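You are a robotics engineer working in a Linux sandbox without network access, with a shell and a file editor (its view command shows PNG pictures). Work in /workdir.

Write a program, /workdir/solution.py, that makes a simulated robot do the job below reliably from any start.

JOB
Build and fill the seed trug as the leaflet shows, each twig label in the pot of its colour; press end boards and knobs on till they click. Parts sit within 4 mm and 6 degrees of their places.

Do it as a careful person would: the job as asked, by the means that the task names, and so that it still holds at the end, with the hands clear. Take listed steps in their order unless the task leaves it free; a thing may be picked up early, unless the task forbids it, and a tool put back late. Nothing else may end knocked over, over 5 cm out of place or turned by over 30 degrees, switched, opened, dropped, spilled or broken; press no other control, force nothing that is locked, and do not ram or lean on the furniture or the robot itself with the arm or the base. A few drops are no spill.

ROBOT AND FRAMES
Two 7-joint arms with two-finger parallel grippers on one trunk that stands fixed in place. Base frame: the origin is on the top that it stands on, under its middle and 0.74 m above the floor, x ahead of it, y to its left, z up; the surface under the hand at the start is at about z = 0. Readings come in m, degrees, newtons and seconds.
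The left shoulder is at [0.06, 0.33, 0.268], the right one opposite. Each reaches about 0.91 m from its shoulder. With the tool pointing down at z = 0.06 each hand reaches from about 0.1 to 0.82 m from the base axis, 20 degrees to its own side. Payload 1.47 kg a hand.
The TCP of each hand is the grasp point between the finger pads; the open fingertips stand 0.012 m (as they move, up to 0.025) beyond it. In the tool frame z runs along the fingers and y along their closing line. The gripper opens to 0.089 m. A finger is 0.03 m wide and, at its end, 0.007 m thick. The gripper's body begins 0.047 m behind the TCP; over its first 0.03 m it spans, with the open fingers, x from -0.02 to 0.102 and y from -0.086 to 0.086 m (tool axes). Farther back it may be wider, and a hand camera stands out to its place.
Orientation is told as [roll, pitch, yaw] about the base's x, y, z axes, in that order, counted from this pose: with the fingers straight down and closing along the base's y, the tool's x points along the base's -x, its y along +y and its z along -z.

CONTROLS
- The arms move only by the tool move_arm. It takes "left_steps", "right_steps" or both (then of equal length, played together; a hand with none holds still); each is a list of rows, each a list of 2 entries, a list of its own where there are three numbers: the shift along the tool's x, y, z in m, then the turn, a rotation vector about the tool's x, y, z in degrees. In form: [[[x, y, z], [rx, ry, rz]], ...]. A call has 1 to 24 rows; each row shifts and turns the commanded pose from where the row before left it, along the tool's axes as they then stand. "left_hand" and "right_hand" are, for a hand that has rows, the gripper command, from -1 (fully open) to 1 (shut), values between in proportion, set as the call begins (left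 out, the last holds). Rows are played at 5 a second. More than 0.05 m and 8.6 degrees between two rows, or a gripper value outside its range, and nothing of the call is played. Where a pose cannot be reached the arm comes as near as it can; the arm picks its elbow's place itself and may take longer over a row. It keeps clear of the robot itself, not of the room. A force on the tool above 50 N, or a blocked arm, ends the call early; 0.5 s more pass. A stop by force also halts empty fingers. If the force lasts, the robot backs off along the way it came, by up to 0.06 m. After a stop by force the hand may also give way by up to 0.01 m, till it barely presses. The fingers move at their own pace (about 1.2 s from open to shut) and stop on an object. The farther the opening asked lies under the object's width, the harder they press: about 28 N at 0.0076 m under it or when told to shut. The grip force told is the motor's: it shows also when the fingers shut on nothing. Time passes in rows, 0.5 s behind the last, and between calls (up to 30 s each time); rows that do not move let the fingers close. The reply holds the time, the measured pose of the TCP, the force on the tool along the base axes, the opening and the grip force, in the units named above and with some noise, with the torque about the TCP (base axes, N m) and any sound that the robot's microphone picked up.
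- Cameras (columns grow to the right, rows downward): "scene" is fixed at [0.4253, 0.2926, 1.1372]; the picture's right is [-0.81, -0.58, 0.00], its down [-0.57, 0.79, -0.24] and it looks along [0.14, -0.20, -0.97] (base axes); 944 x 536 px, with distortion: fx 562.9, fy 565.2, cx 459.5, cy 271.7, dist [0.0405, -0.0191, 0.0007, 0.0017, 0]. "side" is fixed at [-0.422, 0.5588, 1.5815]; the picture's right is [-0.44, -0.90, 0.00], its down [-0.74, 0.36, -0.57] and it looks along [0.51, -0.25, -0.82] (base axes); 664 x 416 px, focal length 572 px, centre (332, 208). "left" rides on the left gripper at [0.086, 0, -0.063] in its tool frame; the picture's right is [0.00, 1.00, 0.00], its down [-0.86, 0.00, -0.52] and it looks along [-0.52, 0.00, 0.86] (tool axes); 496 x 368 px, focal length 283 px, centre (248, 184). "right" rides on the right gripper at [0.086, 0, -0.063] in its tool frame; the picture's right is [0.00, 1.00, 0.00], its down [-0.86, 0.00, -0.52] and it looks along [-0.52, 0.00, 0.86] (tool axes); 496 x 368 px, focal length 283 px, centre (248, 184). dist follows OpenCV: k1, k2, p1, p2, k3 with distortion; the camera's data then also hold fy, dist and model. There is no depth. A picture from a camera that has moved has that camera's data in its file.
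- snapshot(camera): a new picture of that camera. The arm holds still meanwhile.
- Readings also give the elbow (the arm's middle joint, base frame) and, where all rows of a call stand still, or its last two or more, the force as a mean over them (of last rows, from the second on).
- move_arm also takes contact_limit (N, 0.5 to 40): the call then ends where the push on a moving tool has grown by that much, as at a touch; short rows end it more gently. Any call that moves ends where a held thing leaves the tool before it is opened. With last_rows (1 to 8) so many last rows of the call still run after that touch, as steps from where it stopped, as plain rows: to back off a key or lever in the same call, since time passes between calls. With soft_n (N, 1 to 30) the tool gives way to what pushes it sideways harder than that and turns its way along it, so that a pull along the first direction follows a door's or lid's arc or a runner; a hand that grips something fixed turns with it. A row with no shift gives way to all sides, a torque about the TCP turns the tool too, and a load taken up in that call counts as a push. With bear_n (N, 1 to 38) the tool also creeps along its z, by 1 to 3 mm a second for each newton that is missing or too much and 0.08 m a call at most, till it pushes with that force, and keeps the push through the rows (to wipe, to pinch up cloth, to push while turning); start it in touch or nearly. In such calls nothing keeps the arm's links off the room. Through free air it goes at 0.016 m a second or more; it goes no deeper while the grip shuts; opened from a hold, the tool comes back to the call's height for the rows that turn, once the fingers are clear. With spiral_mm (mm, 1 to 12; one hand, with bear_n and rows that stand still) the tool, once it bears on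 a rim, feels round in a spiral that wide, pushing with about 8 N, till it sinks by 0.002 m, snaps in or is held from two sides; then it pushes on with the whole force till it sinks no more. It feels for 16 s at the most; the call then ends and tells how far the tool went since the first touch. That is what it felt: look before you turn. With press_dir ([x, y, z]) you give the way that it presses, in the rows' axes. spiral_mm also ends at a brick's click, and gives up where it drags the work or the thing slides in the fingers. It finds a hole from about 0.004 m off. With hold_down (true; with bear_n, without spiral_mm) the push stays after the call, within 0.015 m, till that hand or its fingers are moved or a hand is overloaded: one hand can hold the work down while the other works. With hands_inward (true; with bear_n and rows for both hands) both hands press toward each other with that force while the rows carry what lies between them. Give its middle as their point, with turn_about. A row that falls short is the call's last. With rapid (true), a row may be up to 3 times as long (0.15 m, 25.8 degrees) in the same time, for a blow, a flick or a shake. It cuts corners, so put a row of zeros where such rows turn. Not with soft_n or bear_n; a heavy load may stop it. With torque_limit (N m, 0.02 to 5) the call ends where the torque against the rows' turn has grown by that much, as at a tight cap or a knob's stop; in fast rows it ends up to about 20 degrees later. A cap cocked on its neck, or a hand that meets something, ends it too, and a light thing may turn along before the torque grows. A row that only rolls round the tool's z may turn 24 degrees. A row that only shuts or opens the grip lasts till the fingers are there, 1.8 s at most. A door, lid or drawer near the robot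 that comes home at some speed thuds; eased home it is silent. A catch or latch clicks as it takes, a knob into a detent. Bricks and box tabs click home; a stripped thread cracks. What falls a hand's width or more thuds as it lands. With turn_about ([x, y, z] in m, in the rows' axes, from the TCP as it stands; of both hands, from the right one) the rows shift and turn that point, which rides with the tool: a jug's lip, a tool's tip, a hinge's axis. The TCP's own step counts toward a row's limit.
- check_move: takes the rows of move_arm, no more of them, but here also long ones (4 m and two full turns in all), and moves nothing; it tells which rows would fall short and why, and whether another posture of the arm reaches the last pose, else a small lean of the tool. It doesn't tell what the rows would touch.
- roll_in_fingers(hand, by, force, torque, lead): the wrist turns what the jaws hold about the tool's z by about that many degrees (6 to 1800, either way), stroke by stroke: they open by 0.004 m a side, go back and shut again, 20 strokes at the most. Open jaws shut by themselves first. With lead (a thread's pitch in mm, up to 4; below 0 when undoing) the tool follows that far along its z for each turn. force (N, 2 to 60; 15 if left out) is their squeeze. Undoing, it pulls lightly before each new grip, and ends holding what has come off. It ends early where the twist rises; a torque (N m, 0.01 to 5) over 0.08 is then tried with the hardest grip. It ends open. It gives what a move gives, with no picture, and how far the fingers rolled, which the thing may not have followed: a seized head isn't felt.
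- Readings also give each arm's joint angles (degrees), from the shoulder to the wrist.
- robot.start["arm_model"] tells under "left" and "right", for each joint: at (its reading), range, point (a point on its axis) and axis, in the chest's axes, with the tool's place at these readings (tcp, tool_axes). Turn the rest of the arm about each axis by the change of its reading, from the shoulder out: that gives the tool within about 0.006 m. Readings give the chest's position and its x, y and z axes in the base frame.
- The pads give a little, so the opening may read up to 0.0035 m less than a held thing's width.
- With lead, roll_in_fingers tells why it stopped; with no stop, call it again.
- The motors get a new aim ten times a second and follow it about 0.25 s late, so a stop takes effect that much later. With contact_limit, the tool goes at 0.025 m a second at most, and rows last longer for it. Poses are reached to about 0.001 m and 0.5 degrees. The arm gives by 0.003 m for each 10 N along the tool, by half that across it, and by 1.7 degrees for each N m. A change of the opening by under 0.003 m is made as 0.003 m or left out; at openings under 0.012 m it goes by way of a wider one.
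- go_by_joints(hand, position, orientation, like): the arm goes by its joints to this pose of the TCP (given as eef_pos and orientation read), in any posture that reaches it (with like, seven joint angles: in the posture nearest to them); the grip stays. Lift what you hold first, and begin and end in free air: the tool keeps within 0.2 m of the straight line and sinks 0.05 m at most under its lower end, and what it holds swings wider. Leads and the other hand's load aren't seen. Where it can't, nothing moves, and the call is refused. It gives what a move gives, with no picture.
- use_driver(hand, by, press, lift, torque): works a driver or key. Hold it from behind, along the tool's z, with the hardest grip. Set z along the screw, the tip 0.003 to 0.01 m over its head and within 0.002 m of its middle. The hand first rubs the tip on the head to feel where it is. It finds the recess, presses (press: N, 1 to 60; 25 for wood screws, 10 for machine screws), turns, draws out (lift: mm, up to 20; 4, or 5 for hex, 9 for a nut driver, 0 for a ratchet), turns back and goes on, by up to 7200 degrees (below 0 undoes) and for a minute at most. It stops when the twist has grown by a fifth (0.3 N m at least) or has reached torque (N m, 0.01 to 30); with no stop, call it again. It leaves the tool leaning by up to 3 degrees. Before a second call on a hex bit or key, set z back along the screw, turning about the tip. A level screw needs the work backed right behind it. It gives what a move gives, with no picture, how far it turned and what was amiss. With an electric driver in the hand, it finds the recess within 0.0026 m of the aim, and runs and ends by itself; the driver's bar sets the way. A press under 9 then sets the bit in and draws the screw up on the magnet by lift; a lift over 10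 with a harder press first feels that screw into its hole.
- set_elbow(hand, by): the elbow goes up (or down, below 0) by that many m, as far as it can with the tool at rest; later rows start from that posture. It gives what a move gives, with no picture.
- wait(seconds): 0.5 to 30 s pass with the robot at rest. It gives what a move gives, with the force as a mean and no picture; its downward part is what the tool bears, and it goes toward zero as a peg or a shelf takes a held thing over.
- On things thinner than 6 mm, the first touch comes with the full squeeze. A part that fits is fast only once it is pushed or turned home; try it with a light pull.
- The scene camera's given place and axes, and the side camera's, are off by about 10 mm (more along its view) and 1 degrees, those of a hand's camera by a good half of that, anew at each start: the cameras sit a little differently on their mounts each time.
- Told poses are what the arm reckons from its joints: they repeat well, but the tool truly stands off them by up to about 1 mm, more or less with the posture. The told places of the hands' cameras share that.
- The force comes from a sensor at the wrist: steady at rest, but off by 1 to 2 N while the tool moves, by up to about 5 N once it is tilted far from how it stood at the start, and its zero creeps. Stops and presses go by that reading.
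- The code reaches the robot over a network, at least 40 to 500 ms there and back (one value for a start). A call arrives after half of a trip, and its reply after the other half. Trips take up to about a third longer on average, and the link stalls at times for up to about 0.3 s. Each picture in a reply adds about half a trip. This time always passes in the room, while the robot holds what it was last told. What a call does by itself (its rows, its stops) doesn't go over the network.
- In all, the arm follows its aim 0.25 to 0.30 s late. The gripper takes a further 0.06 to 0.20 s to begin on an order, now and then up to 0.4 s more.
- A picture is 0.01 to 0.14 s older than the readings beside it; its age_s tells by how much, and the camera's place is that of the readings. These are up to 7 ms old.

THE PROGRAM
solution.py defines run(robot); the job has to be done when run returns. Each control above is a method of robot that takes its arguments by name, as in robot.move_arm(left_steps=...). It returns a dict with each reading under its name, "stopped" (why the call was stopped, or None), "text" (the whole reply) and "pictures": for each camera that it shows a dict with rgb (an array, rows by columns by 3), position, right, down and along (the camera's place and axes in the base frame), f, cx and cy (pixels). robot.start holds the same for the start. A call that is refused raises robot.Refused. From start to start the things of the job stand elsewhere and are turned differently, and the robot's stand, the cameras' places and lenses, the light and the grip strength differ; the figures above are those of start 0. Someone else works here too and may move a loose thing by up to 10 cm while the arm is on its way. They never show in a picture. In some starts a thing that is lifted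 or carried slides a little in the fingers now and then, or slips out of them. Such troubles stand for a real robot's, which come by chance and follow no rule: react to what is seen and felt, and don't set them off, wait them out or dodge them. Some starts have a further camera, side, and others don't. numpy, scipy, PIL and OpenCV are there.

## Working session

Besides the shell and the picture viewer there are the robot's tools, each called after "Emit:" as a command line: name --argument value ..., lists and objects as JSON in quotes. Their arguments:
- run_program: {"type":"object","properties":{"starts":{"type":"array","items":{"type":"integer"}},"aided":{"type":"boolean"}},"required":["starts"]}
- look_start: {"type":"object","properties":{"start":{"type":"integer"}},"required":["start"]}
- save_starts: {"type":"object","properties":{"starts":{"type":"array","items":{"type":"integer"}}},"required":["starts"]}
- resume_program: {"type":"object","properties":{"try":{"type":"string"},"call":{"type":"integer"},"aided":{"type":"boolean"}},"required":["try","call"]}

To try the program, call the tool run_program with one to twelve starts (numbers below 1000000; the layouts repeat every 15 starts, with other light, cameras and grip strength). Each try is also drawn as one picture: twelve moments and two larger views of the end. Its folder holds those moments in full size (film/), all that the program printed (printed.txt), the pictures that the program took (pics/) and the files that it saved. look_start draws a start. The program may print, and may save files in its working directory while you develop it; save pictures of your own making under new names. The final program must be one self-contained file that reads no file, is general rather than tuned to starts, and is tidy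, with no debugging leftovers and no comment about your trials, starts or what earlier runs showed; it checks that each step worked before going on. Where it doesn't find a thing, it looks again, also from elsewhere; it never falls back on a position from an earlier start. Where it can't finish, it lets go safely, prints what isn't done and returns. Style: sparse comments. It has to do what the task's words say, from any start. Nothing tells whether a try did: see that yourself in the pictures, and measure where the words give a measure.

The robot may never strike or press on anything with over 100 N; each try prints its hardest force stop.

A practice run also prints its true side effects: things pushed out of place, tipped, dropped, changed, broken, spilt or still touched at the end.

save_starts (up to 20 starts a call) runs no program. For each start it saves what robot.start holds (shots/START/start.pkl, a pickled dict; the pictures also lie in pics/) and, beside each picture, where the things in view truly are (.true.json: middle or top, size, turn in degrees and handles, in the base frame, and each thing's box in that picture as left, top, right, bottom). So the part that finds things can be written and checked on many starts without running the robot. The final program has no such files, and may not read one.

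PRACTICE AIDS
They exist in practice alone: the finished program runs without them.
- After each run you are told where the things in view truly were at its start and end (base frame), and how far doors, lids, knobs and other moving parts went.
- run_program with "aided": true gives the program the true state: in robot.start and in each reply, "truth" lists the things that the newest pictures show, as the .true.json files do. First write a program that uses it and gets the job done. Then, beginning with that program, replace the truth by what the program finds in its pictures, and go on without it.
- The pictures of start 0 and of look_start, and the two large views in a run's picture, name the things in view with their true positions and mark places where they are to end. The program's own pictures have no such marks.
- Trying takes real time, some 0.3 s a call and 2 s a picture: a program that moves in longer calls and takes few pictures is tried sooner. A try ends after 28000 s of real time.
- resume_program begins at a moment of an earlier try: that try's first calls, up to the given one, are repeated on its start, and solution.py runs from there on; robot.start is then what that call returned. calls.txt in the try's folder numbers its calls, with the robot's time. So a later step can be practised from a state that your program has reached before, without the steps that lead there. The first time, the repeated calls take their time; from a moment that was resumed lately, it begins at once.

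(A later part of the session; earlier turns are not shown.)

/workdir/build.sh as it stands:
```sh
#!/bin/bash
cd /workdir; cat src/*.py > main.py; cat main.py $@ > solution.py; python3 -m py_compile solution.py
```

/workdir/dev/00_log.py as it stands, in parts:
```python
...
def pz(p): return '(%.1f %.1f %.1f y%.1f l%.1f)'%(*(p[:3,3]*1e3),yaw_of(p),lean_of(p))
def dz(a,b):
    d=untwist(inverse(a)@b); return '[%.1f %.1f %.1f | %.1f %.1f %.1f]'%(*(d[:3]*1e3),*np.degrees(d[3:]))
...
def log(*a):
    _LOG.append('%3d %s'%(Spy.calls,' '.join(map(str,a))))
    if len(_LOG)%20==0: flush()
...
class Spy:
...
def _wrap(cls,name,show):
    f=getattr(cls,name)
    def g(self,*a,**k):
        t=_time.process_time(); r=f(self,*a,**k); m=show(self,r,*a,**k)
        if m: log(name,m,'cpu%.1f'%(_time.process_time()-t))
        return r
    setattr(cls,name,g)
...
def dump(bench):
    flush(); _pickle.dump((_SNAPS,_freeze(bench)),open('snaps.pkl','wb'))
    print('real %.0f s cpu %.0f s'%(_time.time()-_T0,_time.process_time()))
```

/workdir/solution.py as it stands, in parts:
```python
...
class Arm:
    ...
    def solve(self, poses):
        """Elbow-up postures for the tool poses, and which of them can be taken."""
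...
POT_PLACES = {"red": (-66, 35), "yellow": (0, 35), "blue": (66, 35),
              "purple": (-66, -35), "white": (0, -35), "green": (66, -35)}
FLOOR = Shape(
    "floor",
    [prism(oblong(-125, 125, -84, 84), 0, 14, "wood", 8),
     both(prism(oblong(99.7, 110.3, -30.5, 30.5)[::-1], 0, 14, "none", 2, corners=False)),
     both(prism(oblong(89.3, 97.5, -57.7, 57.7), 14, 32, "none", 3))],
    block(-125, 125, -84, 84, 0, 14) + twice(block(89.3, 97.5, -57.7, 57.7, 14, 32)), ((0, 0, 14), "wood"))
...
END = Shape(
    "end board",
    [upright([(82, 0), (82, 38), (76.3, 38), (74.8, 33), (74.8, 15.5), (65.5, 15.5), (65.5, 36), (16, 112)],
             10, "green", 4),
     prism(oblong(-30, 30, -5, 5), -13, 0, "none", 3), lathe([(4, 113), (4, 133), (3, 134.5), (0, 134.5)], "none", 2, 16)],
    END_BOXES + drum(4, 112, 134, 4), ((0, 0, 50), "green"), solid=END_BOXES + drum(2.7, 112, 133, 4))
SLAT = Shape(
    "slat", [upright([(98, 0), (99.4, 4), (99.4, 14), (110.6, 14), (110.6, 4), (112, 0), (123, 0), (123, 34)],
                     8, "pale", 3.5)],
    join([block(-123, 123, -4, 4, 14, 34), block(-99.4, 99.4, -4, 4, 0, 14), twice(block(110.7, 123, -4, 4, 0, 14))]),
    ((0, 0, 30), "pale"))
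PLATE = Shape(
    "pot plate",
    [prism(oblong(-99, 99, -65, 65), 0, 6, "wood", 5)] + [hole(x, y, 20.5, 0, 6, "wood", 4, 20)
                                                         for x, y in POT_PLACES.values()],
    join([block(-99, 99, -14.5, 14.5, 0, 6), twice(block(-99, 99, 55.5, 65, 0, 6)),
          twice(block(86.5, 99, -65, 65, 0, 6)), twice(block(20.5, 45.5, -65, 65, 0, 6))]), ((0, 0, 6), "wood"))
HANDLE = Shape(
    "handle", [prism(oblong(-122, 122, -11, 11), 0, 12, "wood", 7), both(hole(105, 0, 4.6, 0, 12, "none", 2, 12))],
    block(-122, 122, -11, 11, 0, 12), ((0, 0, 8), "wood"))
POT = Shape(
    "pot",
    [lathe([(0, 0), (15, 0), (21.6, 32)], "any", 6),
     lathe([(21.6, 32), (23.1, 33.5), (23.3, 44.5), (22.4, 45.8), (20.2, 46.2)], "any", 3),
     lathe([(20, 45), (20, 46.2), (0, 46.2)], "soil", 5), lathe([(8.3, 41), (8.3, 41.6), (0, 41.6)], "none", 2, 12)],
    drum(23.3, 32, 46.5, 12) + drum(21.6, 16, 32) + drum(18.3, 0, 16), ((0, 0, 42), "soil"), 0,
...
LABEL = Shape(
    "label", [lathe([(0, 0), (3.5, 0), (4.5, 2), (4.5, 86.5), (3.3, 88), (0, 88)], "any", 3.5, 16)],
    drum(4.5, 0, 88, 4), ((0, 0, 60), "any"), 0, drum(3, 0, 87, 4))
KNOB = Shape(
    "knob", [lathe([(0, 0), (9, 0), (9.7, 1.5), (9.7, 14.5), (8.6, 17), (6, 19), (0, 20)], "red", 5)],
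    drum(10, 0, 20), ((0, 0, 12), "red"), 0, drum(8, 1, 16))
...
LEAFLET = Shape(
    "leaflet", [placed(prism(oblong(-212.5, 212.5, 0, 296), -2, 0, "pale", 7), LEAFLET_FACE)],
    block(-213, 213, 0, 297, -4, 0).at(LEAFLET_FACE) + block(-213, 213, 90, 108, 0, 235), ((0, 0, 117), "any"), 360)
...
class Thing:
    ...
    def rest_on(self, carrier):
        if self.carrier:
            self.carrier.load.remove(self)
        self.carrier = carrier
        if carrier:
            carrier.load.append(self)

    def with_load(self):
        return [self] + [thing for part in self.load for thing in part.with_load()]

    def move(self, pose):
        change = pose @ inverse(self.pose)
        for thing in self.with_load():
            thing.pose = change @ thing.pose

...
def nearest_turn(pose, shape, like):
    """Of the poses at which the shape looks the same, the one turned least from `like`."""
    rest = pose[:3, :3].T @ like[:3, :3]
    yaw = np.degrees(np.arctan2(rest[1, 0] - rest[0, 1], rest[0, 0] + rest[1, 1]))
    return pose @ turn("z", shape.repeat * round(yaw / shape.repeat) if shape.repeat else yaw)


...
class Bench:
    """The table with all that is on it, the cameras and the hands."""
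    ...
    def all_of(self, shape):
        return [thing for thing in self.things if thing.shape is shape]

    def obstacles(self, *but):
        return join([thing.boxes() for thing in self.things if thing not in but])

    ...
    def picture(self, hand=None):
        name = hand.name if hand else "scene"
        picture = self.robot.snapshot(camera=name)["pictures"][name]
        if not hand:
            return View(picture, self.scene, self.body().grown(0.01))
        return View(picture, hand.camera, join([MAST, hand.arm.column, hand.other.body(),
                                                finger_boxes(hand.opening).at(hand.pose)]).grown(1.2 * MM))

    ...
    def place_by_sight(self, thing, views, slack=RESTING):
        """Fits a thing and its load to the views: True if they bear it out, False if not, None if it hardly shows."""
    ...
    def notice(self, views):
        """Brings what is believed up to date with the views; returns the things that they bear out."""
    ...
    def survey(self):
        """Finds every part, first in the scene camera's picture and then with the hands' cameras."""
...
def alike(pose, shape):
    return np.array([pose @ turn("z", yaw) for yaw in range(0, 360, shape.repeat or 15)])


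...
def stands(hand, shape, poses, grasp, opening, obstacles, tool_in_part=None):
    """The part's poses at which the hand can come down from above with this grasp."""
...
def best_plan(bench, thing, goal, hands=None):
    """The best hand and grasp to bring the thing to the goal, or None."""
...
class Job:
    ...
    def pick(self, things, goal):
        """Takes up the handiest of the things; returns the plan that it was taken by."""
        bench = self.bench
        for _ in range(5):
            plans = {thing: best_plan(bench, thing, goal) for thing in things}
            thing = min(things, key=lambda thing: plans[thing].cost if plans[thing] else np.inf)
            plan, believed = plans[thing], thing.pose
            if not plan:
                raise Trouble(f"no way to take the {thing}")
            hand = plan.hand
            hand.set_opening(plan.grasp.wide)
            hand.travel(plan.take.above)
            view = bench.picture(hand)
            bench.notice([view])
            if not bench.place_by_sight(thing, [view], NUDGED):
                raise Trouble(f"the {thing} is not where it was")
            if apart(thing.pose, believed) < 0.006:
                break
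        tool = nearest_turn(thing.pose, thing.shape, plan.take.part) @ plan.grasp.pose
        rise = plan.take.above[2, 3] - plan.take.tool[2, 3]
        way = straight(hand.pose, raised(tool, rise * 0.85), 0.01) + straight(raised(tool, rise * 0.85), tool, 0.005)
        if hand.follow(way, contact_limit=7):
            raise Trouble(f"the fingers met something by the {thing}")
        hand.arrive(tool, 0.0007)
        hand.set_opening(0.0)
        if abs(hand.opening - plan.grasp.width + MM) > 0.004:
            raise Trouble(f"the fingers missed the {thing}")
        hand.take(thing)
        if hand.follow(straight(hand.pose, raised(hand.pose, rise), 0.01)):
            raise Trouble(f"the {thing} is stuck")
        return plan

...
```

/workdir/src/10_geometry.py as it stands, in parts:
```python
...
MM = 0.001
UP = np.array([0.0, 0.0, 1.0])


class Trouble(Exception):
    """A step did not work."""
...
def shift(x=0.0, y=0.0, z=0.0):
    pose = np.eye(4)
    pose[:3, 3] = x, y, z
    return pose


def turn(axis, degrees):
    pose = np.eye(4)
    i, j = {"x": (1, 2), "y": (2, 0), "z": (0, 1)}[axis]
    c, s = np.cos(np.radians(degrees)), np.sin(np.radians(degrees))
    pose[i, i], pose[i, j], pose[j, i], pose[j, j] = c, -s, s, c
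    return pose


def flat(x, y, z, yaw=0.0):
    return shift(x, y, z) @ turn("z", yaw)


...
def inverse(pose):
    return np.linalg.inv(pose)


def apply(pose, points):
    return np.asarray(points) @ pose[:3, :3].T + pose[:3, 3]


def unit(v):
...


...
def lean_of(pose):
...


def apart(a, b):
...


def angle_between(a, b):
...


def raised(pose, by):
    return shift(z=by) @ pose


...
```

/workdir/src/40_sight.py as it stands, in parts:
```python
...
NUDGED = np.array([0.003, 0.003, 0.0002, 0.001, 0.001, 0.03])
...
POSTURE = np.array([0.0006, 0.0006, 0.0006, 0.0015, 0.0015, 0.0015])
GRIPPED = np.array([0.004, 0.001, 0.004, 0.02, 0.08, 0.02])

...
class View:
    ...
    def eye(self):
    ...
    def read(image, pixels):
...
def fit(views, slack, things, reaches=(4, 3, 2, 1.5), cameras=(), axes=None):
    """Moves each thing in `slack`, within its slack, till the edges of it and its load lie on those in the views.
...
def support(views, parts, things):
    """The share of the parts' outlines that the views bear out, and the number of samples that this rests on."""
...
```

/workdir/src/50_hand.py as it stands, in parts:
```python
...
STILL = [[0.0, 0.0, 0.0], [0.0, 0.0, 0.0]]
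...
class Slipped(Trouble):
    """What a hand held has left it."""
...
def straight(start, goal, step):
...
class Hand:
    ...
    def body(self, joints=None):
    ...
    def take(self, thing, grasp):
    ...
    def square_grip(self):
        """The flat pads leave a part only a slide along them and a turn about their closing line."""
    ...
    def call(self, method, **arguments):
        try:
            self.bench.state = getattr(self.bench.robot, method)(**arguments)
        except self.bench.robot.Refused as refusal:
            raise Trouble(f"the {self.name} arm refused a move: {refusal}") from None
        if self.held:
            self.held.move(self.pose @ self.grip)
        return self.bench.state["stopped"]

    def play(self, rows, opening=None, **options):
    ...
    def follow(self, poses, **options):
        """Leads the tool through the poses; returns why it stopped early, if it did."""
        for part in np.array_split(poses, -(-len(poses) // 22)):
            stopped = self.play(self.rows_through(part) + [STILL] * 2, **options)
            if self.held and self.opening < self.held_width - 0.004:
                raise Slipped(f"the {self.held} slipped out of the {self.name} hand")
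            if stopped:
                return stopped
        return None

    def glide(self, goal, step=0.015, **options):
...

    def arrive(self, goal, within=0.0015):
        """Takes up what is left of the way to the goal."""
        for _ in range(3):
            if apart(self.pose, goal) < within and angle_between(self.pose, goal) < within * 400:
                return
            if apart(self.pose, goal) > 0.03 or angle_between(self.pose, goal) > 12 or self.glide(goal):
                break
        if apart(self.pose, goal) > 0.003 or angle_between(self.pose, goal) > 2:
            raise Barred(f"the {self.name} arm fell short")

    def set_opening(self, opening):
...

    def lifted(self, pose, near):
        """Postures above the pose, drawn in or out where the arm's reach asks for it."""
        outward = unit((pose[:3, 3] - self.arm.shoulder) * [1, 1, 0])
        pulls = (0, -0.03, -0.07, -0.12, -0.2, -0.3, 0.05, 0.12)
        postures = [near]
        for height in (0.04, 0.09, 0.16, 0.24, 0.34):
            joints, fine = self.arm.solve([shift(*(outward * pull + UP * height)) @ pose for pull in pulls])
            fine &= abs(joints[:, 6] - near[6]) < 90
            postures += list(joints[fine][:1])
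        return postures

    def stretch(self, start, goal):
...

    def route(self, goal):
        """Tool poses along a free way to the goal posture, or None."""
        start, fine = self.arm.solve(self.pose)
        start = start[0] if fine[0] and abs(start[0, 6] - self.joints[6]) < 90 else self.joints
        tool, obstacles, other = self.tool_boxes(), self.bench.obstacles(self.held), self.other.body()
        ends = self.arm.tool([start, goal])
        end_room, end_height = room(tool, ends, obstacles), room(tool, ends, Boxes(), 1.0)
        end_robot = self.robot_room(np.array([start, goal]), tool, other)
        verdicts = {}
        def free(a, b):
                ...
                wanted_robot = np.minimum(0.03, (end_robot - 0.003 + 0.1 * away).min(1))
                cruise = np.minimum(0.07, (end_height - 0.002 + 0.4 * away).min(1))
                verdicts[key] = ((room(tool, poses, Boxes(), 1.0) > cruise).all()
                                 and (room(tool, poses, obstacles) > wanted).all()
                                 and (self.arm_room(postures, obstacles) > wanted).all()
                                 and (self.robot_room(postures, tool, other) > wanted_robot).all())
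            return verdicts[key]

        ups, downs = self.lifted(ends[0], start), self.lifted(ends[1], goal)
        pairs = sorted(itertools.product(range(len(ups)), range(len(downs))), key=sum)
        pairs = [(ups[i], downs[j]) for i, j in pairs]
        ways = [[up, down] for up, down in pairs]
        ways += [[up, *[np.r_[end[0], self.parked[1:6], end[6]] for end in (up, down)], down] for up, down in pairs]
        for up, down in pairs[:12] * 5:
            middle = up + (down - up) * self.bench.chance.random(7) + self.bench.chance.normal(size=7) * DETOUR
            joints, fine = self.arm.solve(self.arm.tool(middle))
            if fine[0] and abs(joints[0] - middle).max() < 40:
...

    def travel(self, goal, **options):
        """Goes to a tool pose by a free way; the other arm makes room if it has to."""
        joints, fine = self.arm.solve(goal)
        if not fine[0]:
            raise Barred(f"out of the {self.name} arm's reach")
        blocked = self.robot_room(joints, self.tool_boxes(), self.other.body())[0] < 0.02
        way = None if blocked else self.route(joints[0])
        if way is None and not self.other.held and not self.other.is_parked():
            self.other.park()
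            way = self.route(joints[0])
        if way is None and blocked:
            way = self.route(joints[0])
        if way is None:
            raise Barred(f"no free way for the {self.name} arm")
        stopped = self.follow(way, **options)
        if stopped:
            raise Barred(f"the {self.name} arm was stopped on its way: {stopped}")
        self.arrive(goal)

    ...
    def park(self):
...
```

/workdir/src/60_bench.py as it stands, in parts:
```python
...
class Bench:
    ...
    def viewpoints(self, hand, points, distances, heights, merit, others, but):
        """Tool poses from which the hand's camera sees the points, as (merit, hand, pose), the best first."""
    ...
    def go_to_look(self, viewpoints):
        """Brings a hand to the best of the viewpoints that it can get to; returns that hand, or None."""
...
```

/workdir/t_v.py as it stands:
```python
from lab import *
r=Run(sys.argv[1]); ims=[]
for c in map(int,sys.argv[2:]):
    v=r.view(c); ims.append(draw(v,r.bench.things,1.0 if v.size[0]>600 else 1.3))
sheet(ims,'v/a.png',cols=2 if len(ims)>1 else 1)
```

```bash
cd /workdir && python - <<'E'
s=open('src/50_hand.py').read()
a=s.index('        ups, downs = self.lifted('); b=s.index('    def travel(')
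s=s[:a]+'''        for way in self.ways(start, goal):
            legs = list(zip([start, *way], [*way, goal]))
            if all(free(*leg) for leg in (legs[0], legs[-1], *legs[1:-1])):
                return self.arm.tool(np.concatenate([*[self.stretch(*leg) for leg in legs], [goal]]))
        return None

'''+s[b:]
s=s.replace('''    def route(self, goal):''','''    def ways(self, start, goal):
        """Lists of postures to go by, from the most direct to ever wider detours."""
        ups, downs = self.lifted(start), self.lifted(goal)
        pairs = [(ups[i], downs[j]) for i, j in sorted(itertools.product(range(len(ups)), range(len(downs))), key=sum)]
        yield from pairs
        for up, down in pairs:
            yield up, *[np.r_[end[0], self.parked[1:6], end[6]] for end in (up, down)], down
        for up, down in pairs[:12] * 5:
            middle = up + (down - up) * CHANCE.random(7) + CHANCE.normal(size=7) * [20, 15, 0, 20, 10, 15, 30]
            joints, fine = self.arm.solve(self.arm.tool(middle))
            if fine[0] and abs(joints[0] - middle).max() < 40:
                yield up, joints[0], down

    def route(self, goal):''')
s=s.replace('''    def lifted(self, pose, near):
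        """Postures above the pose, drawn in or out where the arm's reach asks for it."""
''','''    def lifted(self, near):
        """Postures above this one, drawn in or out where the arm's reach asks for it."""
        pose = self.arm.tool(near)[0]
''')
s=s.replace('''    def arrive(self, goal, within=0.0015):
        """Takes up what is left of the way to the goal."""
        for _ in range(3):
            if apart(self.pose, goal) < within and angle_between(self.pose, goal) < within * 400:
                return
''','''    def arrive(self, goal, within=0.002):
        """Takes up what is left of the way to the goal."""
        for _ in range(3):
            if apart(self.pose, goal) < within and angle_between(self.pose, goal) < within * 500:
                return
''')
s=s.replace('''        if self.held:
            self.held.move(self.pose @ self.grip)
        return self.bench.state["stopped"]
''','''        for hand in self.bench.hands:
            hand.mind_load()
        return self.bench.state["stopped"]

    def mind_load(self):
        if self.held:
            self.held.move(self.pose @ self.grip)
            if self.opening < self.held_width - 0.004:
                thing, self.held = self.held, None
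                raise Slipped(f"the {thing} slipped out of the {self.name} hand")
''')
s=s.replace('''            if self.held and self.opening < self.held_width - 0.004:
                raise Slipped(f"the {self.held} slipped out of the {self.name} hand")
            if stopped:''','''            if stopped:''')
open('src/50_hand.py','w').write(s)
s=open('src/10_geometry.py').read()
s=s.replace('UP = np.array([0.0, 0.0, 1.0])\n','UP = np.array([0.0, 0.0, 1.0])\nCHANCE = np.random.default_rng(0)\n')
open('src/10_geometry.py','w').write(s)
s=open('src/40_sight.py').read()
s=s.replace('GRIPPED = np.array([0.004, 0.001, 0.004, 0.02, 0.08, 0.02])','GRIPPED = np.array([0.004, 0.0005, 0.004, 0.004, 0.06, 0.004])')
open('src/40_sight.py','w').write(s)
E
cat > src/80_job.py <<'E'
# ---------------------------------------------------------------- the job

GATES = {END: [0.019], SLAT: [0.042], PLATE: [0.125, 0.026], POT: [0.032], LABEL: [0.043], HANDLE: [0.028],
         KNOB: [0.016]}
CLICKING = (END, KNOB)


class Place:
    """Where a part is to go: a seat in the frame of what will carry it."""

    def __init__(self, shape, carrier, seat, colour=""):
        self.shape, self.carrier, self.seat, self.colour = shape, carrier, seat, colour
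        self.thing = None

    @property
    def pose(self):
        return self.carrier.pose @ self.seat if self.carrier else self.seat


def leaflet_steps(floor):
    return [*[Place(END, floor, flat(x, 0, 0.014, 90)) for x in (-0.105, 0.105)],
            *[Place(SLAT, floor, shift(0, y, 0.0155)) for y in (0.0702, -0.0702)],
            Place(PLATE, floor, shift(z=0.032)),
            *[Place(shape, floor, shift(x * MM, y * MM, z), colour)
              for shape, z in ((POT, 0.014), (LABEL, 0.024)) for colour, (x, y) in POT_PLACES.items()],
            Place(HANDLE, floor, shift(z=0.126)),
            *[Place(KNOB, floor, shift(x, 0, 0.138)) for x in (-0.105, 0.105)]]


class Job:
    def __init__(self, robot):
        self.bench = Bench(robot)
        self.steps = []

    def prepare(self):
        """Surveys the table; the trug's back is the side toward the leaflet."""
        bench = self.bench
        bench.survey()
        floor = bench.all_of(FLOOR)[0]
        for leaflet in bench.all_of(LEAFLET):
            if apply(inverse(floor.pose), leaflet.pose[:3, 3])[1] < 0:
                floor.move(floor.pose @ turn("z", 180))
        self.steps = leaflet_steps(floor)

    def pick(self, things, place):
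        """Takes up the handiest of the things; returns the hand."""
        bench = self.bench
        for _ in range(5):
            plans = {thing: best_plan(bench, thing, place.pose) for thing in things}
            thing = min(things, key=lambda thing: plans[thing].cost if plans[thing] else np.inf)
            plan, believed = plans[thing], thing.pose
            if not plan:
                raise Trouble(f"no way to take the {thing}")
            hand = plan.hand
            hand.set_opening(plan.grasp.wide)
            hand.travel(plan.take.above)
            view = bench.picture(hand)
            bench.notice([view])
            if not bench.place_by_sight(thing, [view], NUDGED):
                raise Trouble(f"the {thing} is not where it was")
            if apart(thing.pose, believed) < 0.006:
                break
        thing.move(nearest_turn(thing.pose, thing.shape, plan.take.part))
        tool = thing.pose @ plan.grasp.pose
        rise = plan.take.above[2, 3] - plan.take.tool[2, 3]
        way = straight(hand.pose, raised(tool, rise * 0.85), 0.01) + straight(raised(tool, rise * 0.85), tool, 0.005)
        if hand.follow(way, contact_limit=7):
            raise Trouble(f"the fingers met something by the {thing}")
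        hand.arrive(tool, 0.0007)
        hand.set_opening(0.0)
        if abs(hand.opening - plan.grasp.width + MM) > 0.004:
            raise Trouble(f"the fingers missed the {thing}")
        hand.take(thing, plan.grasp)
        if hand.follow(straight(hand.pose, raised(hand.pose, rise), 0.01)):
            raise Trouble(f"the {thing} is stuck")
        return hand

    def stand_for(self, hand, place):
        """Where the hand has to be to leave its part at the place, as it holds it now."""
        thing = hand.held
        options = stands(hand, thing.shape, alike(place.pose, thing.shape), hand.grasp, hand.grasp.loose,
                         self.bench.obstacles(thing), inverse(hand.grip))
        if not options:
            raise Trouble(f"the {thing} cannot be put in as it is held")
        return min(options, key=lambda stand: stand.cost + abs(stand.joints - hand.joints).max() / 400)

    def post_watcher(self, hand, stand):
        """Brings the other hand's camera to where it sees the held part go in; True if there is such a place."""
        thing, bench = hand.held, self.bench
        poses = [raised(stand.part, height) for height in GATES[thing.shape]]
        points = np.concatenate([apply(pose, thing.shape.edges["point"][:60]) for pose in poses])
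        others = hand.body() + hand.body(stand.joints)

        def broadside(lenses):
            sight = unit(lenses[:, :3, 3] - points.mean(0))
            return 0.4 + abs(sight @ stand.tool[:3, 1])

        return bool(bench.go_to_look(bench.viewpoints(hand.other, points, (0.17, 0.22, 0.28, 0.36), (20, 32, 45, 58),
                                                      broadside, others, [thing])))

    def sight_held(self, hand, place, watched):
        """Measures where the held part is against what is to carry it."""
        thing, bench = hand.held, self.bench
        views = [bench.picture(one) for one in [hand.other] * watched + [hand]]
        slack = {thing: GRIPPED, **({place.carrier: NUDGED} if place.carrier else {})}
        hand.square_grip()
        fit(views, slack, bench.things, (8, 6, 4, 2.5, 1.5), axes={thing: hand.pose})
        hand.grip = inverse(hand.pose) @ thing.pose
        return views

    def tool_for(self, hand, place, height=0.0):
        thing = hand.held
        return nearest_turn(raised(place.pose, height), thing.shape, thing.pose) @ inverse(hand.grip)

    def line_up(self, hand, place, gate, watched):
        hand.glide(self.tool_for(hand, place, gate), 0.005, contact_limit=6)
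        for _ in range(3):
            self.sight_held(hand, place, watched)
            goal = self.tool_for(hand, place, gate)
            off = apart(hand.pose, goal) + angle_between(hand.pose, goal) / 600
            hand.glide(goal, 0.005, contact_limit=6)
            hand.arrive(goal, 0.0004)
            if off < 0.0025:
                break

    def press(self, hand):
        """Bears down ever harder till there is a click."""
        down = (-UP @ hand.pose[:3, :3]).tolist()
        for force in (10, 16, 22, 30, 38):
            hand.play([STILL] * 6, bear_n=force, press_dir=down)
            if "snap" in self.bench.state["text"]:
                return True
        return False

    def put(self, hand, place):
        thing, bench = hand.held, self.bench
        stand = self.stand_for(hand, place)
        hand.travel(stand.above)
        watched = self.post_watcher(hand, stand)
        for gate in GATES[thing.shape]:
            self.line_up(hand, place, gate, watched)
        goal = self.tool_for(hand, place)
        hand.glide(raised(goal, -0.008 if thing.shape is LABEL else -0.002), 0.002, contact_limit=5)
        log('LEFT', dz(goal, hand.pose))
        if thing.shape in CLICKING:
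            log('PRESSED', self.press(hand), dz(goal, hand.pose))
        self.sight_held(hand, place, watched)
        log('SEAT', dz(nearest_turn(place.pose, thing.shape, thing.pose), thing.pose))
        hand.held = None
        hand.set_opening(hand.grasp.loose)
        thing.rest_on(place.carrier)
        thing.move(nearest_turn(place.pose, thing.shape, thing.pose))
        place.thing = thing
        hand.glide(raised(hand.pose, stand.above[2, 3] - stand.tool[2, 3]), 0.01)
        views = [bench.picture(one) for one in [hand.other] * watched + [hand]]
        before = thing.pose
        fit(views, {thing: np.array([.003, .003, .003, .05, .05, .05])}, bench.things, (6, 4, 2.5, 1.5))
        log('AFTER', thing, dz(before, thing.pose), support(views, [thing], bench.things))
        thing.move(before)

    def mount(self, place):
        done = [step.thing for step in self.steps]
        things = [thing for thing in self.bench.all_of(place.shape) if thing.colour == place.colour and thing not in done]
        self.put(self.pick(things, place), place)
E
cat > dev/exp.py <<'E'
_sh=Job.sight_held
def _sh2(s,hand,place,w):
    f=place.carrier.pose if place.carrier else None;v=_sh(s,hand,place,w);T=s.bench.things
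    log('HELD',hand.held,'slide',dz(np.eye(4),hand.grip@hand.grasp.pose),'carrier',f is not None and dz(f,place.carrier.pose),'sup',[np.round(support([x],[hand.held],T),2).tolist() for x in v],f is not None and [np.round(support([x],place.carrier.with_load(),T),2).tolist() for x in v],'off',dz(s.tool_for(hand,place),hand.pose));return v
Job.sight_held=_sh2
_wrap(Job,'pick',lambda s,h,*a:f'{h.held} {h.name} tilt {180-lean_of(h.grasp.pose):.0f} {pz(h.held.pose)}')
_wrap(Job,'post_watcher',lambda s,r,*a:str(r))
def run(robot):
    j=Job(Spy(robot));b=j.bench
    try:
        j.prepare()
        for st in j.steps: j.mount(st)
        for h in b.hands: h.park()
    except Exception: print(_tb.format_exc())
    print([k for k in b.state]); dump(b)
E
./build.sh dev/00_log.py dev/exp.py; python -c "import ast;ast.parse(open('solution.py').read())"
```

```text
(no output)
```

Emit:
run_program --starts '[0]' --aided true

```text
start 0: the program ran to its end; ended at 338 s after 150 calls; force stops 0; side effects: tg plate is still touched; picture: runs/011_start0/film.png
truly, at the start (base frame, m): trug floor middle [0.509, 0.02, 0.016], turned 0.0 degrees; side slat middle [0.189, -0.046, 0.029], turned 174.0 degrees; side slat middle [0.183, -0.098, 0.029], turned 174.0 degrees; pot plate middle [0.772, -0.035, 0.012], turned 177.0 degrees; red thumb pot middle [0.835, 0.201, 0.023], turned 154.0 degrees; red twig label middle [0.207, 0.035, 0.049], turned 173.0 degrees; yellow thumb pot middle [0.1, 0.133, 0.023], turned -73.0 degrees; yellow twig label middle [0.088, 0.05, 0.049], turned 173.0 degrees; blue thumb pot middle [0.229, -0.213, 0.023], turned -89.0 degrees; blue twig label middle [0.286, 0.025, 0.049], turned 173.0 degrees; purple thumb pot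 middle [0.216, 0.153, 0.023], turned 89.0 degrees; purple twig label middle [0.128, 0.045, 0.049], turned 173.0 degrees; white thumb pot middle [0.503, 0.222, 0.023], turned 51.0 degrees; white twig label middle [0.167, 0.04, 0.049], turned 173.0 degrees; green thumb pot middle [0.62, 0.287, 0.023], turned 168.0 degrees; green twig label middle [0.247, 0.03, 0.049], turned 173.0 degrees
truly, at the end (base frame, m): trug floor middle [0.511, 0.019, 0.016], turned 0.0 degrees; side slat middle [0.511, 0.089, 0.033], turned 180.0 degrees; side slat middle [0.511, -0.051, 0.033], turned 180.0 degrees; pot plate middle [0.772, -0.035, 0.012], turned 177.0 degrees; red thumb pot middle [0.835, 0.201, 0.023], turned 154.0 degrees; red twig label middle [0.207, 0.035, 0.049], turned 173.0 degrees; yellow thumb pot middle [0.1, 0.133, 0.023], turned -73.0 degrees; yellow twig label middle [0.088, 0.05, 0.049], turned 173.0 degrees; blue thumb pot middle [0.229, -0.213, 0.023], turned -89.0 degrees; blue twig label middle [0.286, 0.025, 0.049], turned 173.0 degrees; purple thumb pot middle [0.216, 0.153, 0.023], turned 89.0 degrees; purple twig label middle [0.128, 0.045, 0.049], turned 173.0 degrees; white thumb pot middle [0.503, 0.222, 0.023], turned 51.0 degrees; white twig label middle [0.167, 0.04, 0.049], turned 173.0 degrees; green thumb pot middle [0.62, 0.287, 0.023], turned 168.0 degrees; green twig label middle [0.247, 0.03, 0.049], turned 173.0 degrees
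Traceback (most recent call last):
  File "solution.py", line 1632, in run
    for st in j.steps: j.mount(st)
                       ~~~~~~~^^^^
  File "solution.py", line 1548, in mount
    self.put(self.pick(things, place), place)
             ~~~~~~~~~^^^^^^^^^^^^^^^
  File "solution.py", line 1609, in g
    t=_time.process_time(); r=f(self,*a,**k); m=show(self,r,*a,**k)
                              ~^^^^^^^^^^^^^
  File "solution.py", line 1456, in pick
    raise Trouble(f"the fingers missed the {thing}")
<run_path>.Trouble: the fingers missed the pot plate

['stopped', 'text', 'time', 'left_eef_pos', 'left_orientation', 'left_ft_force', 'left_mean force', 'left_moment', 'left_grip_width', 'left_grasp_force', 'left_joint angles', 'left_elbow', 'right_eef_pos', 'right_orientation', 'right_ft_force', 'right_mean force', 'right_moment', 'right_grip_width', 'right_grasp_force', 'right_joint angles', 'right_elbow', "right joints allow a turn about the tool's z of", 'chest position', 'chest axes', 'truth', 'pictures']
real 168 s cpu 29 s
```

```bash
cd /workdir && sed -n '/^ 3[0-9] /,$p' runs/011_start0/log.txt | grep -v "PIC\|take_stock" | cut -c1-250
```

```text
 30   . move r 17  t98 [435.2, -378.0, 272.7] F [0.0, 1.0, 0.8] w88.7 q [12, -17, -16, 126, -6, 74, 74]  
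 31   . move r 16  t101 [150.0, -667.9, 324.4] F [0.1, 0.2, 0.4] w88.7 q [-11, -41, -45, 124, -28, 88, 28]  
 32   . move l 17  t106 [516.3, -108.2, 228.2] F [0.1, -0.7, -0.2] w26.5 q [30, 35, 21, 70, -12, 76, 56]  
 33 notice floor,end rack,slat rack,label hol,yellow po,purple po,knob cpu0.2
 34   . move l 23 {'contact_limit': 7} t111 [516.5, -106.8, 131.9] F [0.2, -0.5, -0.2] w26.5 q [30, 38, 19, 81, -14, 63, 57]  
 35   . move l 1 {'left_hand': 1.0} t113 [516.5, -106.8, 131.8] F [0.4, -0.7, -0.2] w9.9 q [30, 38, 19, 81, -14, 63, 57]  
 36   . move l 13  t116 [517.0, -107.0, 227.6] F [0.6, -0.2, -1.2] w9.9 q [29, 35, 22, 71, -13, 76, 56]  
 36 pick end board left tilt 0 (516.7 -106.8 114.0 y-174.4 l0.1) cpu0.7
 37   . move l 15  t120 [614.6, 22.1, 222.3] F [0.4, -0.4, -0.9] w9.9 q [26, 34, 5, 70, -3, 76, 120]  
 38   . move r 17  t124 [535.2, -340.4, 310.0] F [-0.2, -0.6, 0.1] w88.7 q [16, -23, -21, 138, 18, 33, 91]  
 39   . move r 16  t128 [502.5, -91.5, 211.3] F [0.2, -0.4, 0.5] w88.7 q [49, -8, -16, 141, 92, 7, 79]  
 39 post_watcher True cpu0.3
 40   . move l 19 {'contact_limit': 6} t132 [614.5, 20.7, 146.8] F [0.2, -0.3, -0.9] w9.9 q [26, 37, 4, 79, -3, 65, 120]  
 42 HELD end board slide [0.1 -0.1 -0.6 | -0.1 -0.3 0.2] carrier [-0.0 0.7 -0.0 | -0.0 -0.0 0.1] sup [[0.95, 78.0], [0.97, 39.0]] [[1.0, 35.0], [1.0, 70.0]] off [0.6 -0.1 -19.3 | -0.2 0.2 0.5]
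 43   . move l 4 {'contact_limit': 6} t134 [614.6, 20.7, 146.6] F [0.1, -0.3, -1.0] w9.9 q [26, 37, 4, 79, -3, 65, 121]  
 44   . move l 4  t135 [614.0, 20.1, 146.5] F [0.3, -0.7, -0.7] w9.9 q [27, 37, 4, 79, -3, 64, 121]  
 45   . move l 4  t136 [614.9, 20.7, 146.1] F [0.2, -0.7, -0.9] w9.9 q [26, 37, 4, 78, -3, 65, 121]  
 46   . move l 4  t138 [614.7, 19.2, 146.9] F [0.4, -0.5, -0.8] w9.9 q [27, 37, 4, 79, -3, 65, 121]  
 47   . move l 14 {'contact_limit': 5} t141 [614.9, 20.5, 129.1] F [0.2, -0.4, 0.4] w9.9 q [26, 38, 4, 80, -3, 63, 121] stopped in row 13 (left hand): the force on the tool changed by as much as was asked; the commanded pose now lies on the row's lin
 47 LEFT [0.2 0.4 -1.6 | 0.2 -0.1 0.0]
 48   . move l 6 {'bear_n': 10, 'press_dir': [-0.00349065141522361, 0.005235931932136121, 0.9999801999887294]} t143 [615.7, 20.0, 129.1] F [-1.6, 1.2, 9.4] w9.9 q [26, 38, 4, 80, -3, 63, 121]  
 49   . move l 6 {'bear_n': 16, 'press_dir': [-0.00349065141522361, 0.005235931932136121, 0.9999801999887294]} t145 [616.5, 19.9, 128.8] F [-2.9, 2.3, 15.6] w9.9 q [26, 38, 4, 79, -3, 63, 121]  
 50   . move l 6 {'bear_n': 22, 'press_dir': [-0.00349065141522361, 0.005235931932136121, 0.9999801999887294]} t146 [616.8, 20.2, 127.8] F [-8.2, 5.1, 21.9] w9.9 q [26, 38, 4, 79, -3, 63, 120]  heard: snap
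 50 PRESSED True [-0.1 2.3 -0.3 | 0.2 -0.2 0.1]
 52 HELD end board slide [-0.2 -0.0 -0.5 | 0.5 0.1 0.1] carrier [-0.2 -0.2 -0.0 | 0.0 -0.0 -0.0] sup [[0.94, 53.0], [0.92, 26.0]] [[0.97, 32.0], [1.0, 62.0]] off [-0.6 2.1 -0.2 | 0.8 0.1 0.0]
 52 SEAT [0.3 0.5 0.3 | -0.8 0.1 -0.0]
 53   . move l 1 {'left_hand': 0.57} t149 [616.1, 19.9, 127.8] F [0.6, -0.4, -0.5] w19.0 q [26, 38, 4, 80, -3, 62, 121]  
 54   . move l 13  t152 [615.3, 19.7, 207.2] F [0.4, -0.2, -0.8] w19.0 q [27, 35, 3, 72, -2, 73, 120]  
 56 AFTER end board [0.8 1.5 -0.2 | 0.1 -0.0 -0.1] (np.float64(0.9175257731958762), 97)
 57   . move r 1 {'right_hand': 0.41} t154 [502.5, -91.5, 211.5] F [0.0, -0.6, 0.4] w25.8 q [49, -8, -16, 141, 92, 7, 79]  
 58   . move r 14  t157 [535.2, -111.1, 244.2] F [0.3, -0.4, 0.4] w25.8 q [34, -6, -10, 131, 12, 30, 68]  
 59   . move r 13  t161 [521.3, -159.7, 214.6] F [0.1, 0.2, 0.5] w25.8 q [31, 5, -11, 113, 1, 62, 14]  
 60 notice floor,end rack,slat rack,label hol,yellow po,purple po,blue pot,knob,knob cpu0.2
 61   . move r 23 {'contact_limit': 7} t166 [521.2, -162.7, 119.9] F [-0.2, -0.1, 0.5] w25.8 q [30, 12, -10, 121, 3, 47, 12]  
 62   . move r 4  t168 [520.7, -160.4, 119.9] F [0.0, 0.0, 0.2] w25.8 q [30, 12, -10, 121, 2, 47, 13]  
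 63   . move r 4  t169 [520.8, -162.1, 119.9] F [0.2, 0.2, 0.3] w25.8 q [30, 12, -10, 122, 3, 47, 12]  
 64   . move r 1 {'right_hand': 1.0} t170 [520.8, -162.1, 119.9] F [0.1, 0.0, 0.3] w9.9 q [30, 12, -10, 122, 3, 47, 12]  
 65   . move r 13  t174 [520.7, -161.7, 216.0] F [0.2, -0.2, -0.6] w9.9 q [30, 4, -10, 114, 1, 62, 14]  
 65 pick end board right tilt 0 (520.8 -161.2 114.2 y-174.4 l0.3) cpu0.4
 66   . move l 18  t178 [513.0, 538.8, 307.6] F [-0.1, -0.4, -0.2] w19.0 q [-11, 4, -14, 99, 1, 77, 57]  
 67   . move l 18  t182 [151.0, 668.8, 326.7] F [0.1, -0.2, -0.3] w19.0 q [-32, -31, -33, 124, -16, 83, 16]  
 68   . move r 15  t186 [404.9, 19.6, 210.8] F [0.2, -0.4, -0.2] w9.9 q [40, 5, 6, 114, 0, 61, -44]  
 69   . move l 1 {'left_hand': -1.0} t188 [151.1, 668.8, 326.6] F [0.1, -0.4, -0.6] w88.4 q [-32, -31, -33, 124, -16, 83, 16]  
 69 route NONE cpu2.1
 70   . move l 15  t194 [499.5, 478.2, 288.6] F [-0.1, -0.3, -0.1] w88.4 q [-10, 14, -20, 90, 20, 97, 20]  
 71   . move l 14  t197 [543.8, 99.9, 211.8] F [-0.5, -0.5, -0.7] w88.4 q [11, 45, 0, 61, 32, 111, 42]  
 71 post_watcher True cpu2.5
 72   . move r 19 {'contact_limit': 6} t202 [405.2, 19.2, 135.2] F [0.0, -0.1, -0.3] w9.9 q [44, 10, 1, 120, 0, 49, -45]  
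 74 HELD end board slide [1.3 0.0 -0.6 | 0.0 -0.1 0.1] carrier [0.4 -0.3 -0.0 | 0.0 0.0 0.0] sup [[0.93, 84.0], [0.91, 34.0]] [[1.0, 43.0], [1.0, 72.0]] off [-0.1 -0.0 -19.8 | 0.2 -0.0 -0.1]
 75   . move r 4 {'contact_limit': 6} t203 [405.9, 19.7, 134.9] F [0.1, -0.2, -0.3] w9.9 q [44, 10, 1, 120, 0, 49, -44]  
 76   . move r 4  t205 [405.2, 19.2, 134.5] F [0.0, 0.0, -0.5] w9.9 q [44, 11, 1, 120, -1, 49, -44]  
 77   . move r 4  t206 [405.1, 19.4, 134.3] F [0.4, -0.1, -0.3] w9.9 q [44, 11, 1, 120, 0, 49, -44]  
 78   . move r 4  t208 [405.3, 19.7, 134.1] F [0.2, 0.0, -0.1] w9.9 q [44, 10, 1, 121, 0, 48, -44]  
 79   . move r 14 {'contact_limit': 5} t210 [405.3, 19.6, 126.0] F [0.5, -0.3, -0.2] w9.9 q [44, 11, 1, 121, 0, 47, -44] stopped in row 8 (right hand): the force on the tool changed by as much as was asked; the commanded pose now lies on the row's li
 79 LEFT [0.3 0.1 -10.6 | -0.2 0.3 -0.1]
 80   . move r 6 {'bear_n': 10, 'press_dir': [-0.006981260297961429, -0.0034905663505110313, 0.9999695385116514]} t212 [406.2, 20.2, 117.2] F [-1.6, -2.3, 9.7] w9.9 q [44, 12, 2, 121, 0, 46, -44]  
 81   . move r 6 {'bear_n': 16, 'press_dir': [-0.006981260297961429, -0.0034905663505110313, 0.9999695385116514]} t214 [406.5, 20.5, 117.1] F [-2.3, -3.1, 14.5] w9.9 q [44, 12, 2, 121, 0, 46, -44]  
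 82   . move r 6 {'bear_n': 22, 'press_dir': [-0.006981260297961429, -0.0034905663505110313, 0.9999695385116514]} t215 [406.3, 20.1, 115.6] F [-6.9, -7.7, 23.4] w9.9 q [44, 12, 2, 122, 0, 46, -44]  heard: snap
 82 PRESSED True [0.8 1.1 -0.2 | -0.1 0.4 -0.0]
 84 HELD end board slide [1.6 -0.0 -1.0 | 0.2 -0.7 0.0] carrier [-0.4 -0.1 -0.0 | 0.0 0.0 -0.2] sup [[0.98, 60.0], [0.85, 34.0]] [[1.0, 25.0], [1.0, 64.0]] off [0.6 0.7 -0.6 | 0.1 -0.2 -0.2]
 84 SEAT [-0.2 0.4 0.6 | -0.1 -0.2 0.2]
 85   . move r 1 {'right_hand': 0.57} t218 [405.9, 19.7, 115.5] F [0.2, 0.1, 0.3] w19.0 q [44, 12, 2, 122, 0, 46, -45]  
 86   . move r 13  t221 [404.7, 20.4, 199.5] F [0.0, 0.1, 0.3] w19.0 q [43, 6, 2, 115, 0, 59, -44]  
 88 AFTER end board [-0.1 -0.1 0.5 | 0.1 0.0 0.3] (np.float64(0.9316239316239316), 117)
 89   . move l 1 {'left_hand': 0.46} t224 [543.8, 100.0, 211.7] F [-0.5, -0.7, -0.6] w24.5 q [11, 45, 0, 61, 32, 111, 42]  
 89 route NONE cpu0.9
 90   . move r 18  t229 [476.5, -422.1, 288.4] F [0.2, 0.9, 1.5] w18.7 q [12, -11, -22, 118, -4, 72, -20]  
 91   . move r 17  t233 [151.6, -669.0, 326.1] F [0.4, -0.2, 0.3] w19.0 q [-23, -34, -38, 124, -21, 84, 20]  
 92   . move l 20  t238 [182.5, -98.5, 123.3] F [0.3, -0.3, -0.3] w24.5 q [58, 4, 16, 131, -2, 45, 69]  
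 93 notice slat rack,label hol,blue pot,knob cpu0.2
 94   . move l 19 {'contact_limit': 7} t242 [182.4, -95.6, 52.9] F [0.0, -0.6, -0.6] w24.5 q [58, 13, 15, 134, -6, 34, 72]  
 95   . move l 1 {'left_hand': 1.0} t244 [182.3, -95.6, 52.8] F [-0.1, -0.7, -0.4] w8.2 q [58, 13, 15, 134, -6, 34, 72]  
 96   . move l 11  t246 [182.7, -96.3, 122.9] F [0.4, -0.4, -0.8] w8.2 q [57, 4, 17, 132, -2, 45, 69]  
 96 pick slat left tilt 0 (182.6 -96.3 82.2 y173.9 l0.1) cpu1.6
 97   . move l 14  t250 [510.2, -49.8, 125.9] F [0.0, -0.5, -0.8] w8.2 q [38, 28, 2, 96, -1, 55, 41]  
 98   . move r 1 {'right_hand': -1.0} t252 [151.6, -669.0, 327.1] F [0.4, 0.2, 0.3] w88.4 q [-23, -34, -38, 124, -21, 84, 21]  
 99   . move r 14  t256 [473.8, -424.3, 312.8] F [0.6, -0.3, 0.5] w88.4 q [-3, -13, -20, 119, 20, 74, 55]  
100   . move r 14  t259 [509.9, -180.9, 221.3] F [0.7, 0.0, 0.5] w88.4 q [9, 0, -5, 124, 42, 61, 71]  
100 post_watcher True cpu0.4
101   . move l 9 {'contact_limit': 6} t261 [509.7, -49.5, 98.3] F [0.0, -0.4, -0.8] w8.2 q [38, 31, 2, 97, -2, 52, 41]  
103 HELD slat slide [1.4 -0.0 0.2 | 0.0 -0.1 0.0] carrier [-0.8 -0.3 0.0 | -0.0 -0.0 0.1] sup [[0.98, 89.0], [1.0, 23.0]] [[0.94, 162.0], [1.0, 37.0]] off [0.1 -0.2 -41.7 | 0.1 -0.1 0.1]
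104   . move l 4 {'contact_limit': 6} t263 [509.8, -49.5, 98.5] F [0.0, -0.4, -0.8] w8.2 q [38, 31, 2, 97, -2, 52, 41]  
105   . move l 4  t265 [509.8, -49.5, 98.5] F [0.1, -0.4, -0.8] w8.2 q [38, 31, 2, 97, -2, 52, 41]  
106   . move l 4  t266 [508.9, -50.5, 98.5] F [0.0, -0.5, -0.7] w8.2 q [38, 30, 2, 98, -2, 52, 41]  
107   . move l 4  t267 [510.0, -49.6, 98.2] F [0.2, -0.6, -0.5] w8.2 q [38, 31, 2, 97, -2, 52, 41]  
108   . move l 14 {'contact_limit': 5} t271 [510.2, -49.8, 77.2] F [0.1, -0.5, -0.7] w8.2 q [38, 33, 2, 98, -2, 50, 41]  
109   . move l 14 {'contact_limit': 5} t274 [510.1, -49.6, 56.8] F [0.2, -0.6, 0.1] w8.2 q [38, 34, 2, 99, -2, 47, 41] stopped in row 14 (left hand): the force on the tool changed by as much as was asked; the commanded pose now lies on the row's line
109 LEFT [0.5 -0.0 -0.2 | -0.3 -0.0 -0.3]
111 HELD slat slide [1.1 -0.2 -0.0 | -0.0 -0.2 0.1] carrier [0.1 0.2 -0.0 | -0.0 0.0 0.1] sup [[0.99, 75.0], [1.0, 22.0]] [[0.96, 137.0], [1.0, 14.0]] off [0.1 -0.4 -0.5 | -0.3 -0.0 -0.1]
111 SEAT [-0.1 -0.2 0.5 | 0.3 -0.0 0.1]
112   . move l 1 {'left_hand': 0.62} t276 [510.0, -49.5, 56.7] F [-0.1, -0.6, -0.5] w16.7 q [38, 34, 2, 99, -2, 47, 41]  
113   . move l 11  t278 [509.6, -49.3, 127.1] F [0.1, -0.7, -0.4] w16.7 q [38, 28, 2, 96, -1, 56, 41]  
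115 AFTER slat [0.2 -0.6 0.6 | -0.6 -0.1 0.1] (np.float64(0.9861111111111112), 144)
116   . move l 1 {'left_hand': 0.46} t280 [509.5, -49.3, 126.8] F [-0.1, -0.6, -0.1] w24.1 q [38, 28, 2, 96, -1, 56, 41]  
117   . move l 14  t283 [190.1, -44.4, 122.4] F [0.4, -0.7, -0.4] w24.1 q [55, -5, 16, 141, 2, 44, 64]  
118 notice slat rack,label hol,yellow po,knob cpu0.1
119   . move l 19 {'contact_limit': 7} t288 [187.7, -44.2, 53.7] F [0.1, -0.2, -0.7] w24.1 q [54, 5, 16, 144, -2, 30, 67]  
120   . move l 4  t289 [187.4, -43.6, 53.1] F [0.1, -0.5, -0.6] w24.1 q [54, 5, 16, 144, -3, 31, 67]  
121   . move l 1 {'left_hand': 1.0} t291 [187.4, -43.6, 53.0] F [0.1, -0.7, -0.4] w8.2 q [54, 5, 16, 144, -3, 31, 67]  
122   . move l 11  t294 [188.0, -43.9, 122.8] F [0.5, -0.4, -0.5] w8.2 q [54, -5, 17, 141, 2, 44, 63]  
122 pick slat left tilt 0 (188.6 -43.9 82.0 y173.5 l0.1) cpu0.4
123   . move l 21  t299 [510.8, 90.5, 127.3] F [0.0, -0.3, -0.8] w8.2 q [33, 14, -6, 116, 2, 49, 27]  
124   . move r 8  t301 [511.8, -40.6, 221.9] F [0.4, -0.1, 0.6] w88.4 q [18, 5, 4, 119, 44, 50, 84]  
124 post_watcher True cpu0.2
125   . move l 9 {'contact_limit': 6} t304 [511.2, 90.3, 98.2] F [0.0, -0.3, -0.8] w8.2 q [33, 18, -5, 117, 2, 45, 26]  
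127 HELD slat slide [2.7 -0.5 0.3 | 0.0 0.0 0.0] carrier [-0.0 0.9 0.0 | -0.0 -0.0 -0.1] sup [[0.99, 74.0], [0.95, 22.0]] [[0.98, 105.0], [0.72, 32.0]] off [2.1 -1.2 -41.4 | -0.1 -0.3 -0.1]
128   . move l 4 {'contact_limit': 6} t305 [509.5, 89.2, 99.2] F [0.2, -0.4, -0.7] w8.2 q [33, 17, -5, 118, 2, 46, 26]  
129   . move l 4  t307 [509.0, 89.1, 98.9] F [0.1, -0.7, -0.6] w8.2 q [33, 17, -5, 118, 2, 45, 27]  
130   . move l 4  t308 [509.0, 89.1, 98.7] F [0.2, -0.4, -0.8] w8.2 q [33, 17, -5, 118, 2, 45, 26]  
131   . move l 4  t310 [509.1, 89.1, 98.6] F [0.1, -0.4, -0.9] w8.2 q [33, 17, -5, 118, 2, 45, 26]  
133 HELD slat slide [2.7 -0.4 0.5 | 0.0 0.1 0.1] carrier [-0.0 0.1 -0.0 | -0.0 -0.0 0.0] sup [[0.99, 73.0], [1.0, 22.0]] [[0.96, 104.0], [0.53, 34.0]] off [-0.0 0.1 -41.6 | -0.1 -0.1 0.0]
134   . move l 4 {'contact_limit': 6} t311 [509.1, 89.1, 98.6] F [0.0, -0.4, -0.7] w8.2 q [33, 17, -5, 118, 2, 45, 26]  
135   . move l 4  t313 [509.0, 89.5, 99.4] F [0.1, -0.7, -0.5] w8.2 q [33, 17, -5, 118, 2, 45, 27]  
136   . move l 4  t314 [508.7, 89.4, 98.2] F [0.3, -0.4, -0.8] w8.2 q [33, 17, -5, 118, 2, 45, 26]  
137   . move l 4  t316 [508.8, 89.7, 99.2] F [0.4, -0.1, -0.5] w8.2 q [33, 17, -5, 118, 2, 45, 27]  
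138   . move l 14 {'contact_limit': 5} t319 [509.3, 89.5, 77.3] F [0.2, -0.2, -0.2] w8.2 q [33, 20, -5, 119, 2, 42, 26]  
139   . move l 14 {'contact_limit': 5} t322 [509.4, 89.6, 56.9] F [0.0, -0.1, 0.1] w8.2 q [33, 22, -5, 119, 3, 39, 26] stopped in row 13 (left hand): the force on the tool changed by as much as was asked; the commanded pose now lies on the row's line
139 LEFT [0.4 -0.4 0.1 | -0.1 0.1 0.0]
141 HELD slat slide [2.3 0.1 -0.5 | 0.1 0.1 0.1] carrier [0.2 -0.2 0.1 | -0.0 -0.0 0.1] sup [[0.94, 51.0], [0.87, 23.0]] [[0.96, 67.0], [0.74, 19.0]] off [0.2 0.3 -0.7 | -0.1 0.1 0.0]
141 SEAT [-0.2 0.4 0.7 | 0.1 0.1 -0.0]
142   . move l 1 {'left_hand': 0.62} t323 [509.3, 89.6, 56.9] F [-0.2, -0.5, -0.5] w16.7 q [33, 22, -5, 119, 3, 39, 26]  
143   . move l 11  t326 [509.8, 89.6, 127.1] F [0.1, -0.3, -0.5] w16.7 q [33, 14, -5, 116, 2, 49, 27]  
145 AFTER slat [1.9 -0.3 -0.5 | -0.0 0.0 -0.1] (np.float64(0.9026548672566371), 113)
146   . move r 1 {'right_hand': -0.42} t328 [511.8, -40.7, 221.9] F [0.6, -0.2, 0.6] w63.6 q [18, 5, 4, 119, 44, 50, 84]  
147   . move r 17  t332 [765.7, -34.3, 98.4] F [0.3, -0.3, 0.1] w63.6 q [25, 63, -2, 46, -6, 58, 30]  
148 notice floor,pot plate,handle cpu0.1
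149   . move r 19 {'contact_limit': 7} t337 [766.0, -34.5, 27.4] F [0.2, -0.5, 0.3] w63.6 q [25, 68, -2, 47, -6, 51, 31]  
150   . move r 1 {'right_hand': 1.0} t338 [767.1, -34.8, 28.9] F [-0.1, -0.6, 3.5] w28.6 q [25, 69, -2, 47, -6, 51, 31]  
```

```bash
cd /workdir && OMP_NUM_THREADS=1 python t_v.py 011 140 144 145 148; grep -m1 "stopped in row" runs/011_start0/log.txt | cut -c100-900
```

```text
 4, 80, -3, 63, 121] stopped in row 13 (left hand): the force on the tool changed by as much as was asked; the commanded pose now lies on the row's line, as far along as the tool got stopped in row 13 (left hand): the force on the tool changed by as much as was asked; the commanded pose now lies on the row's line, as far along as the tool got
```

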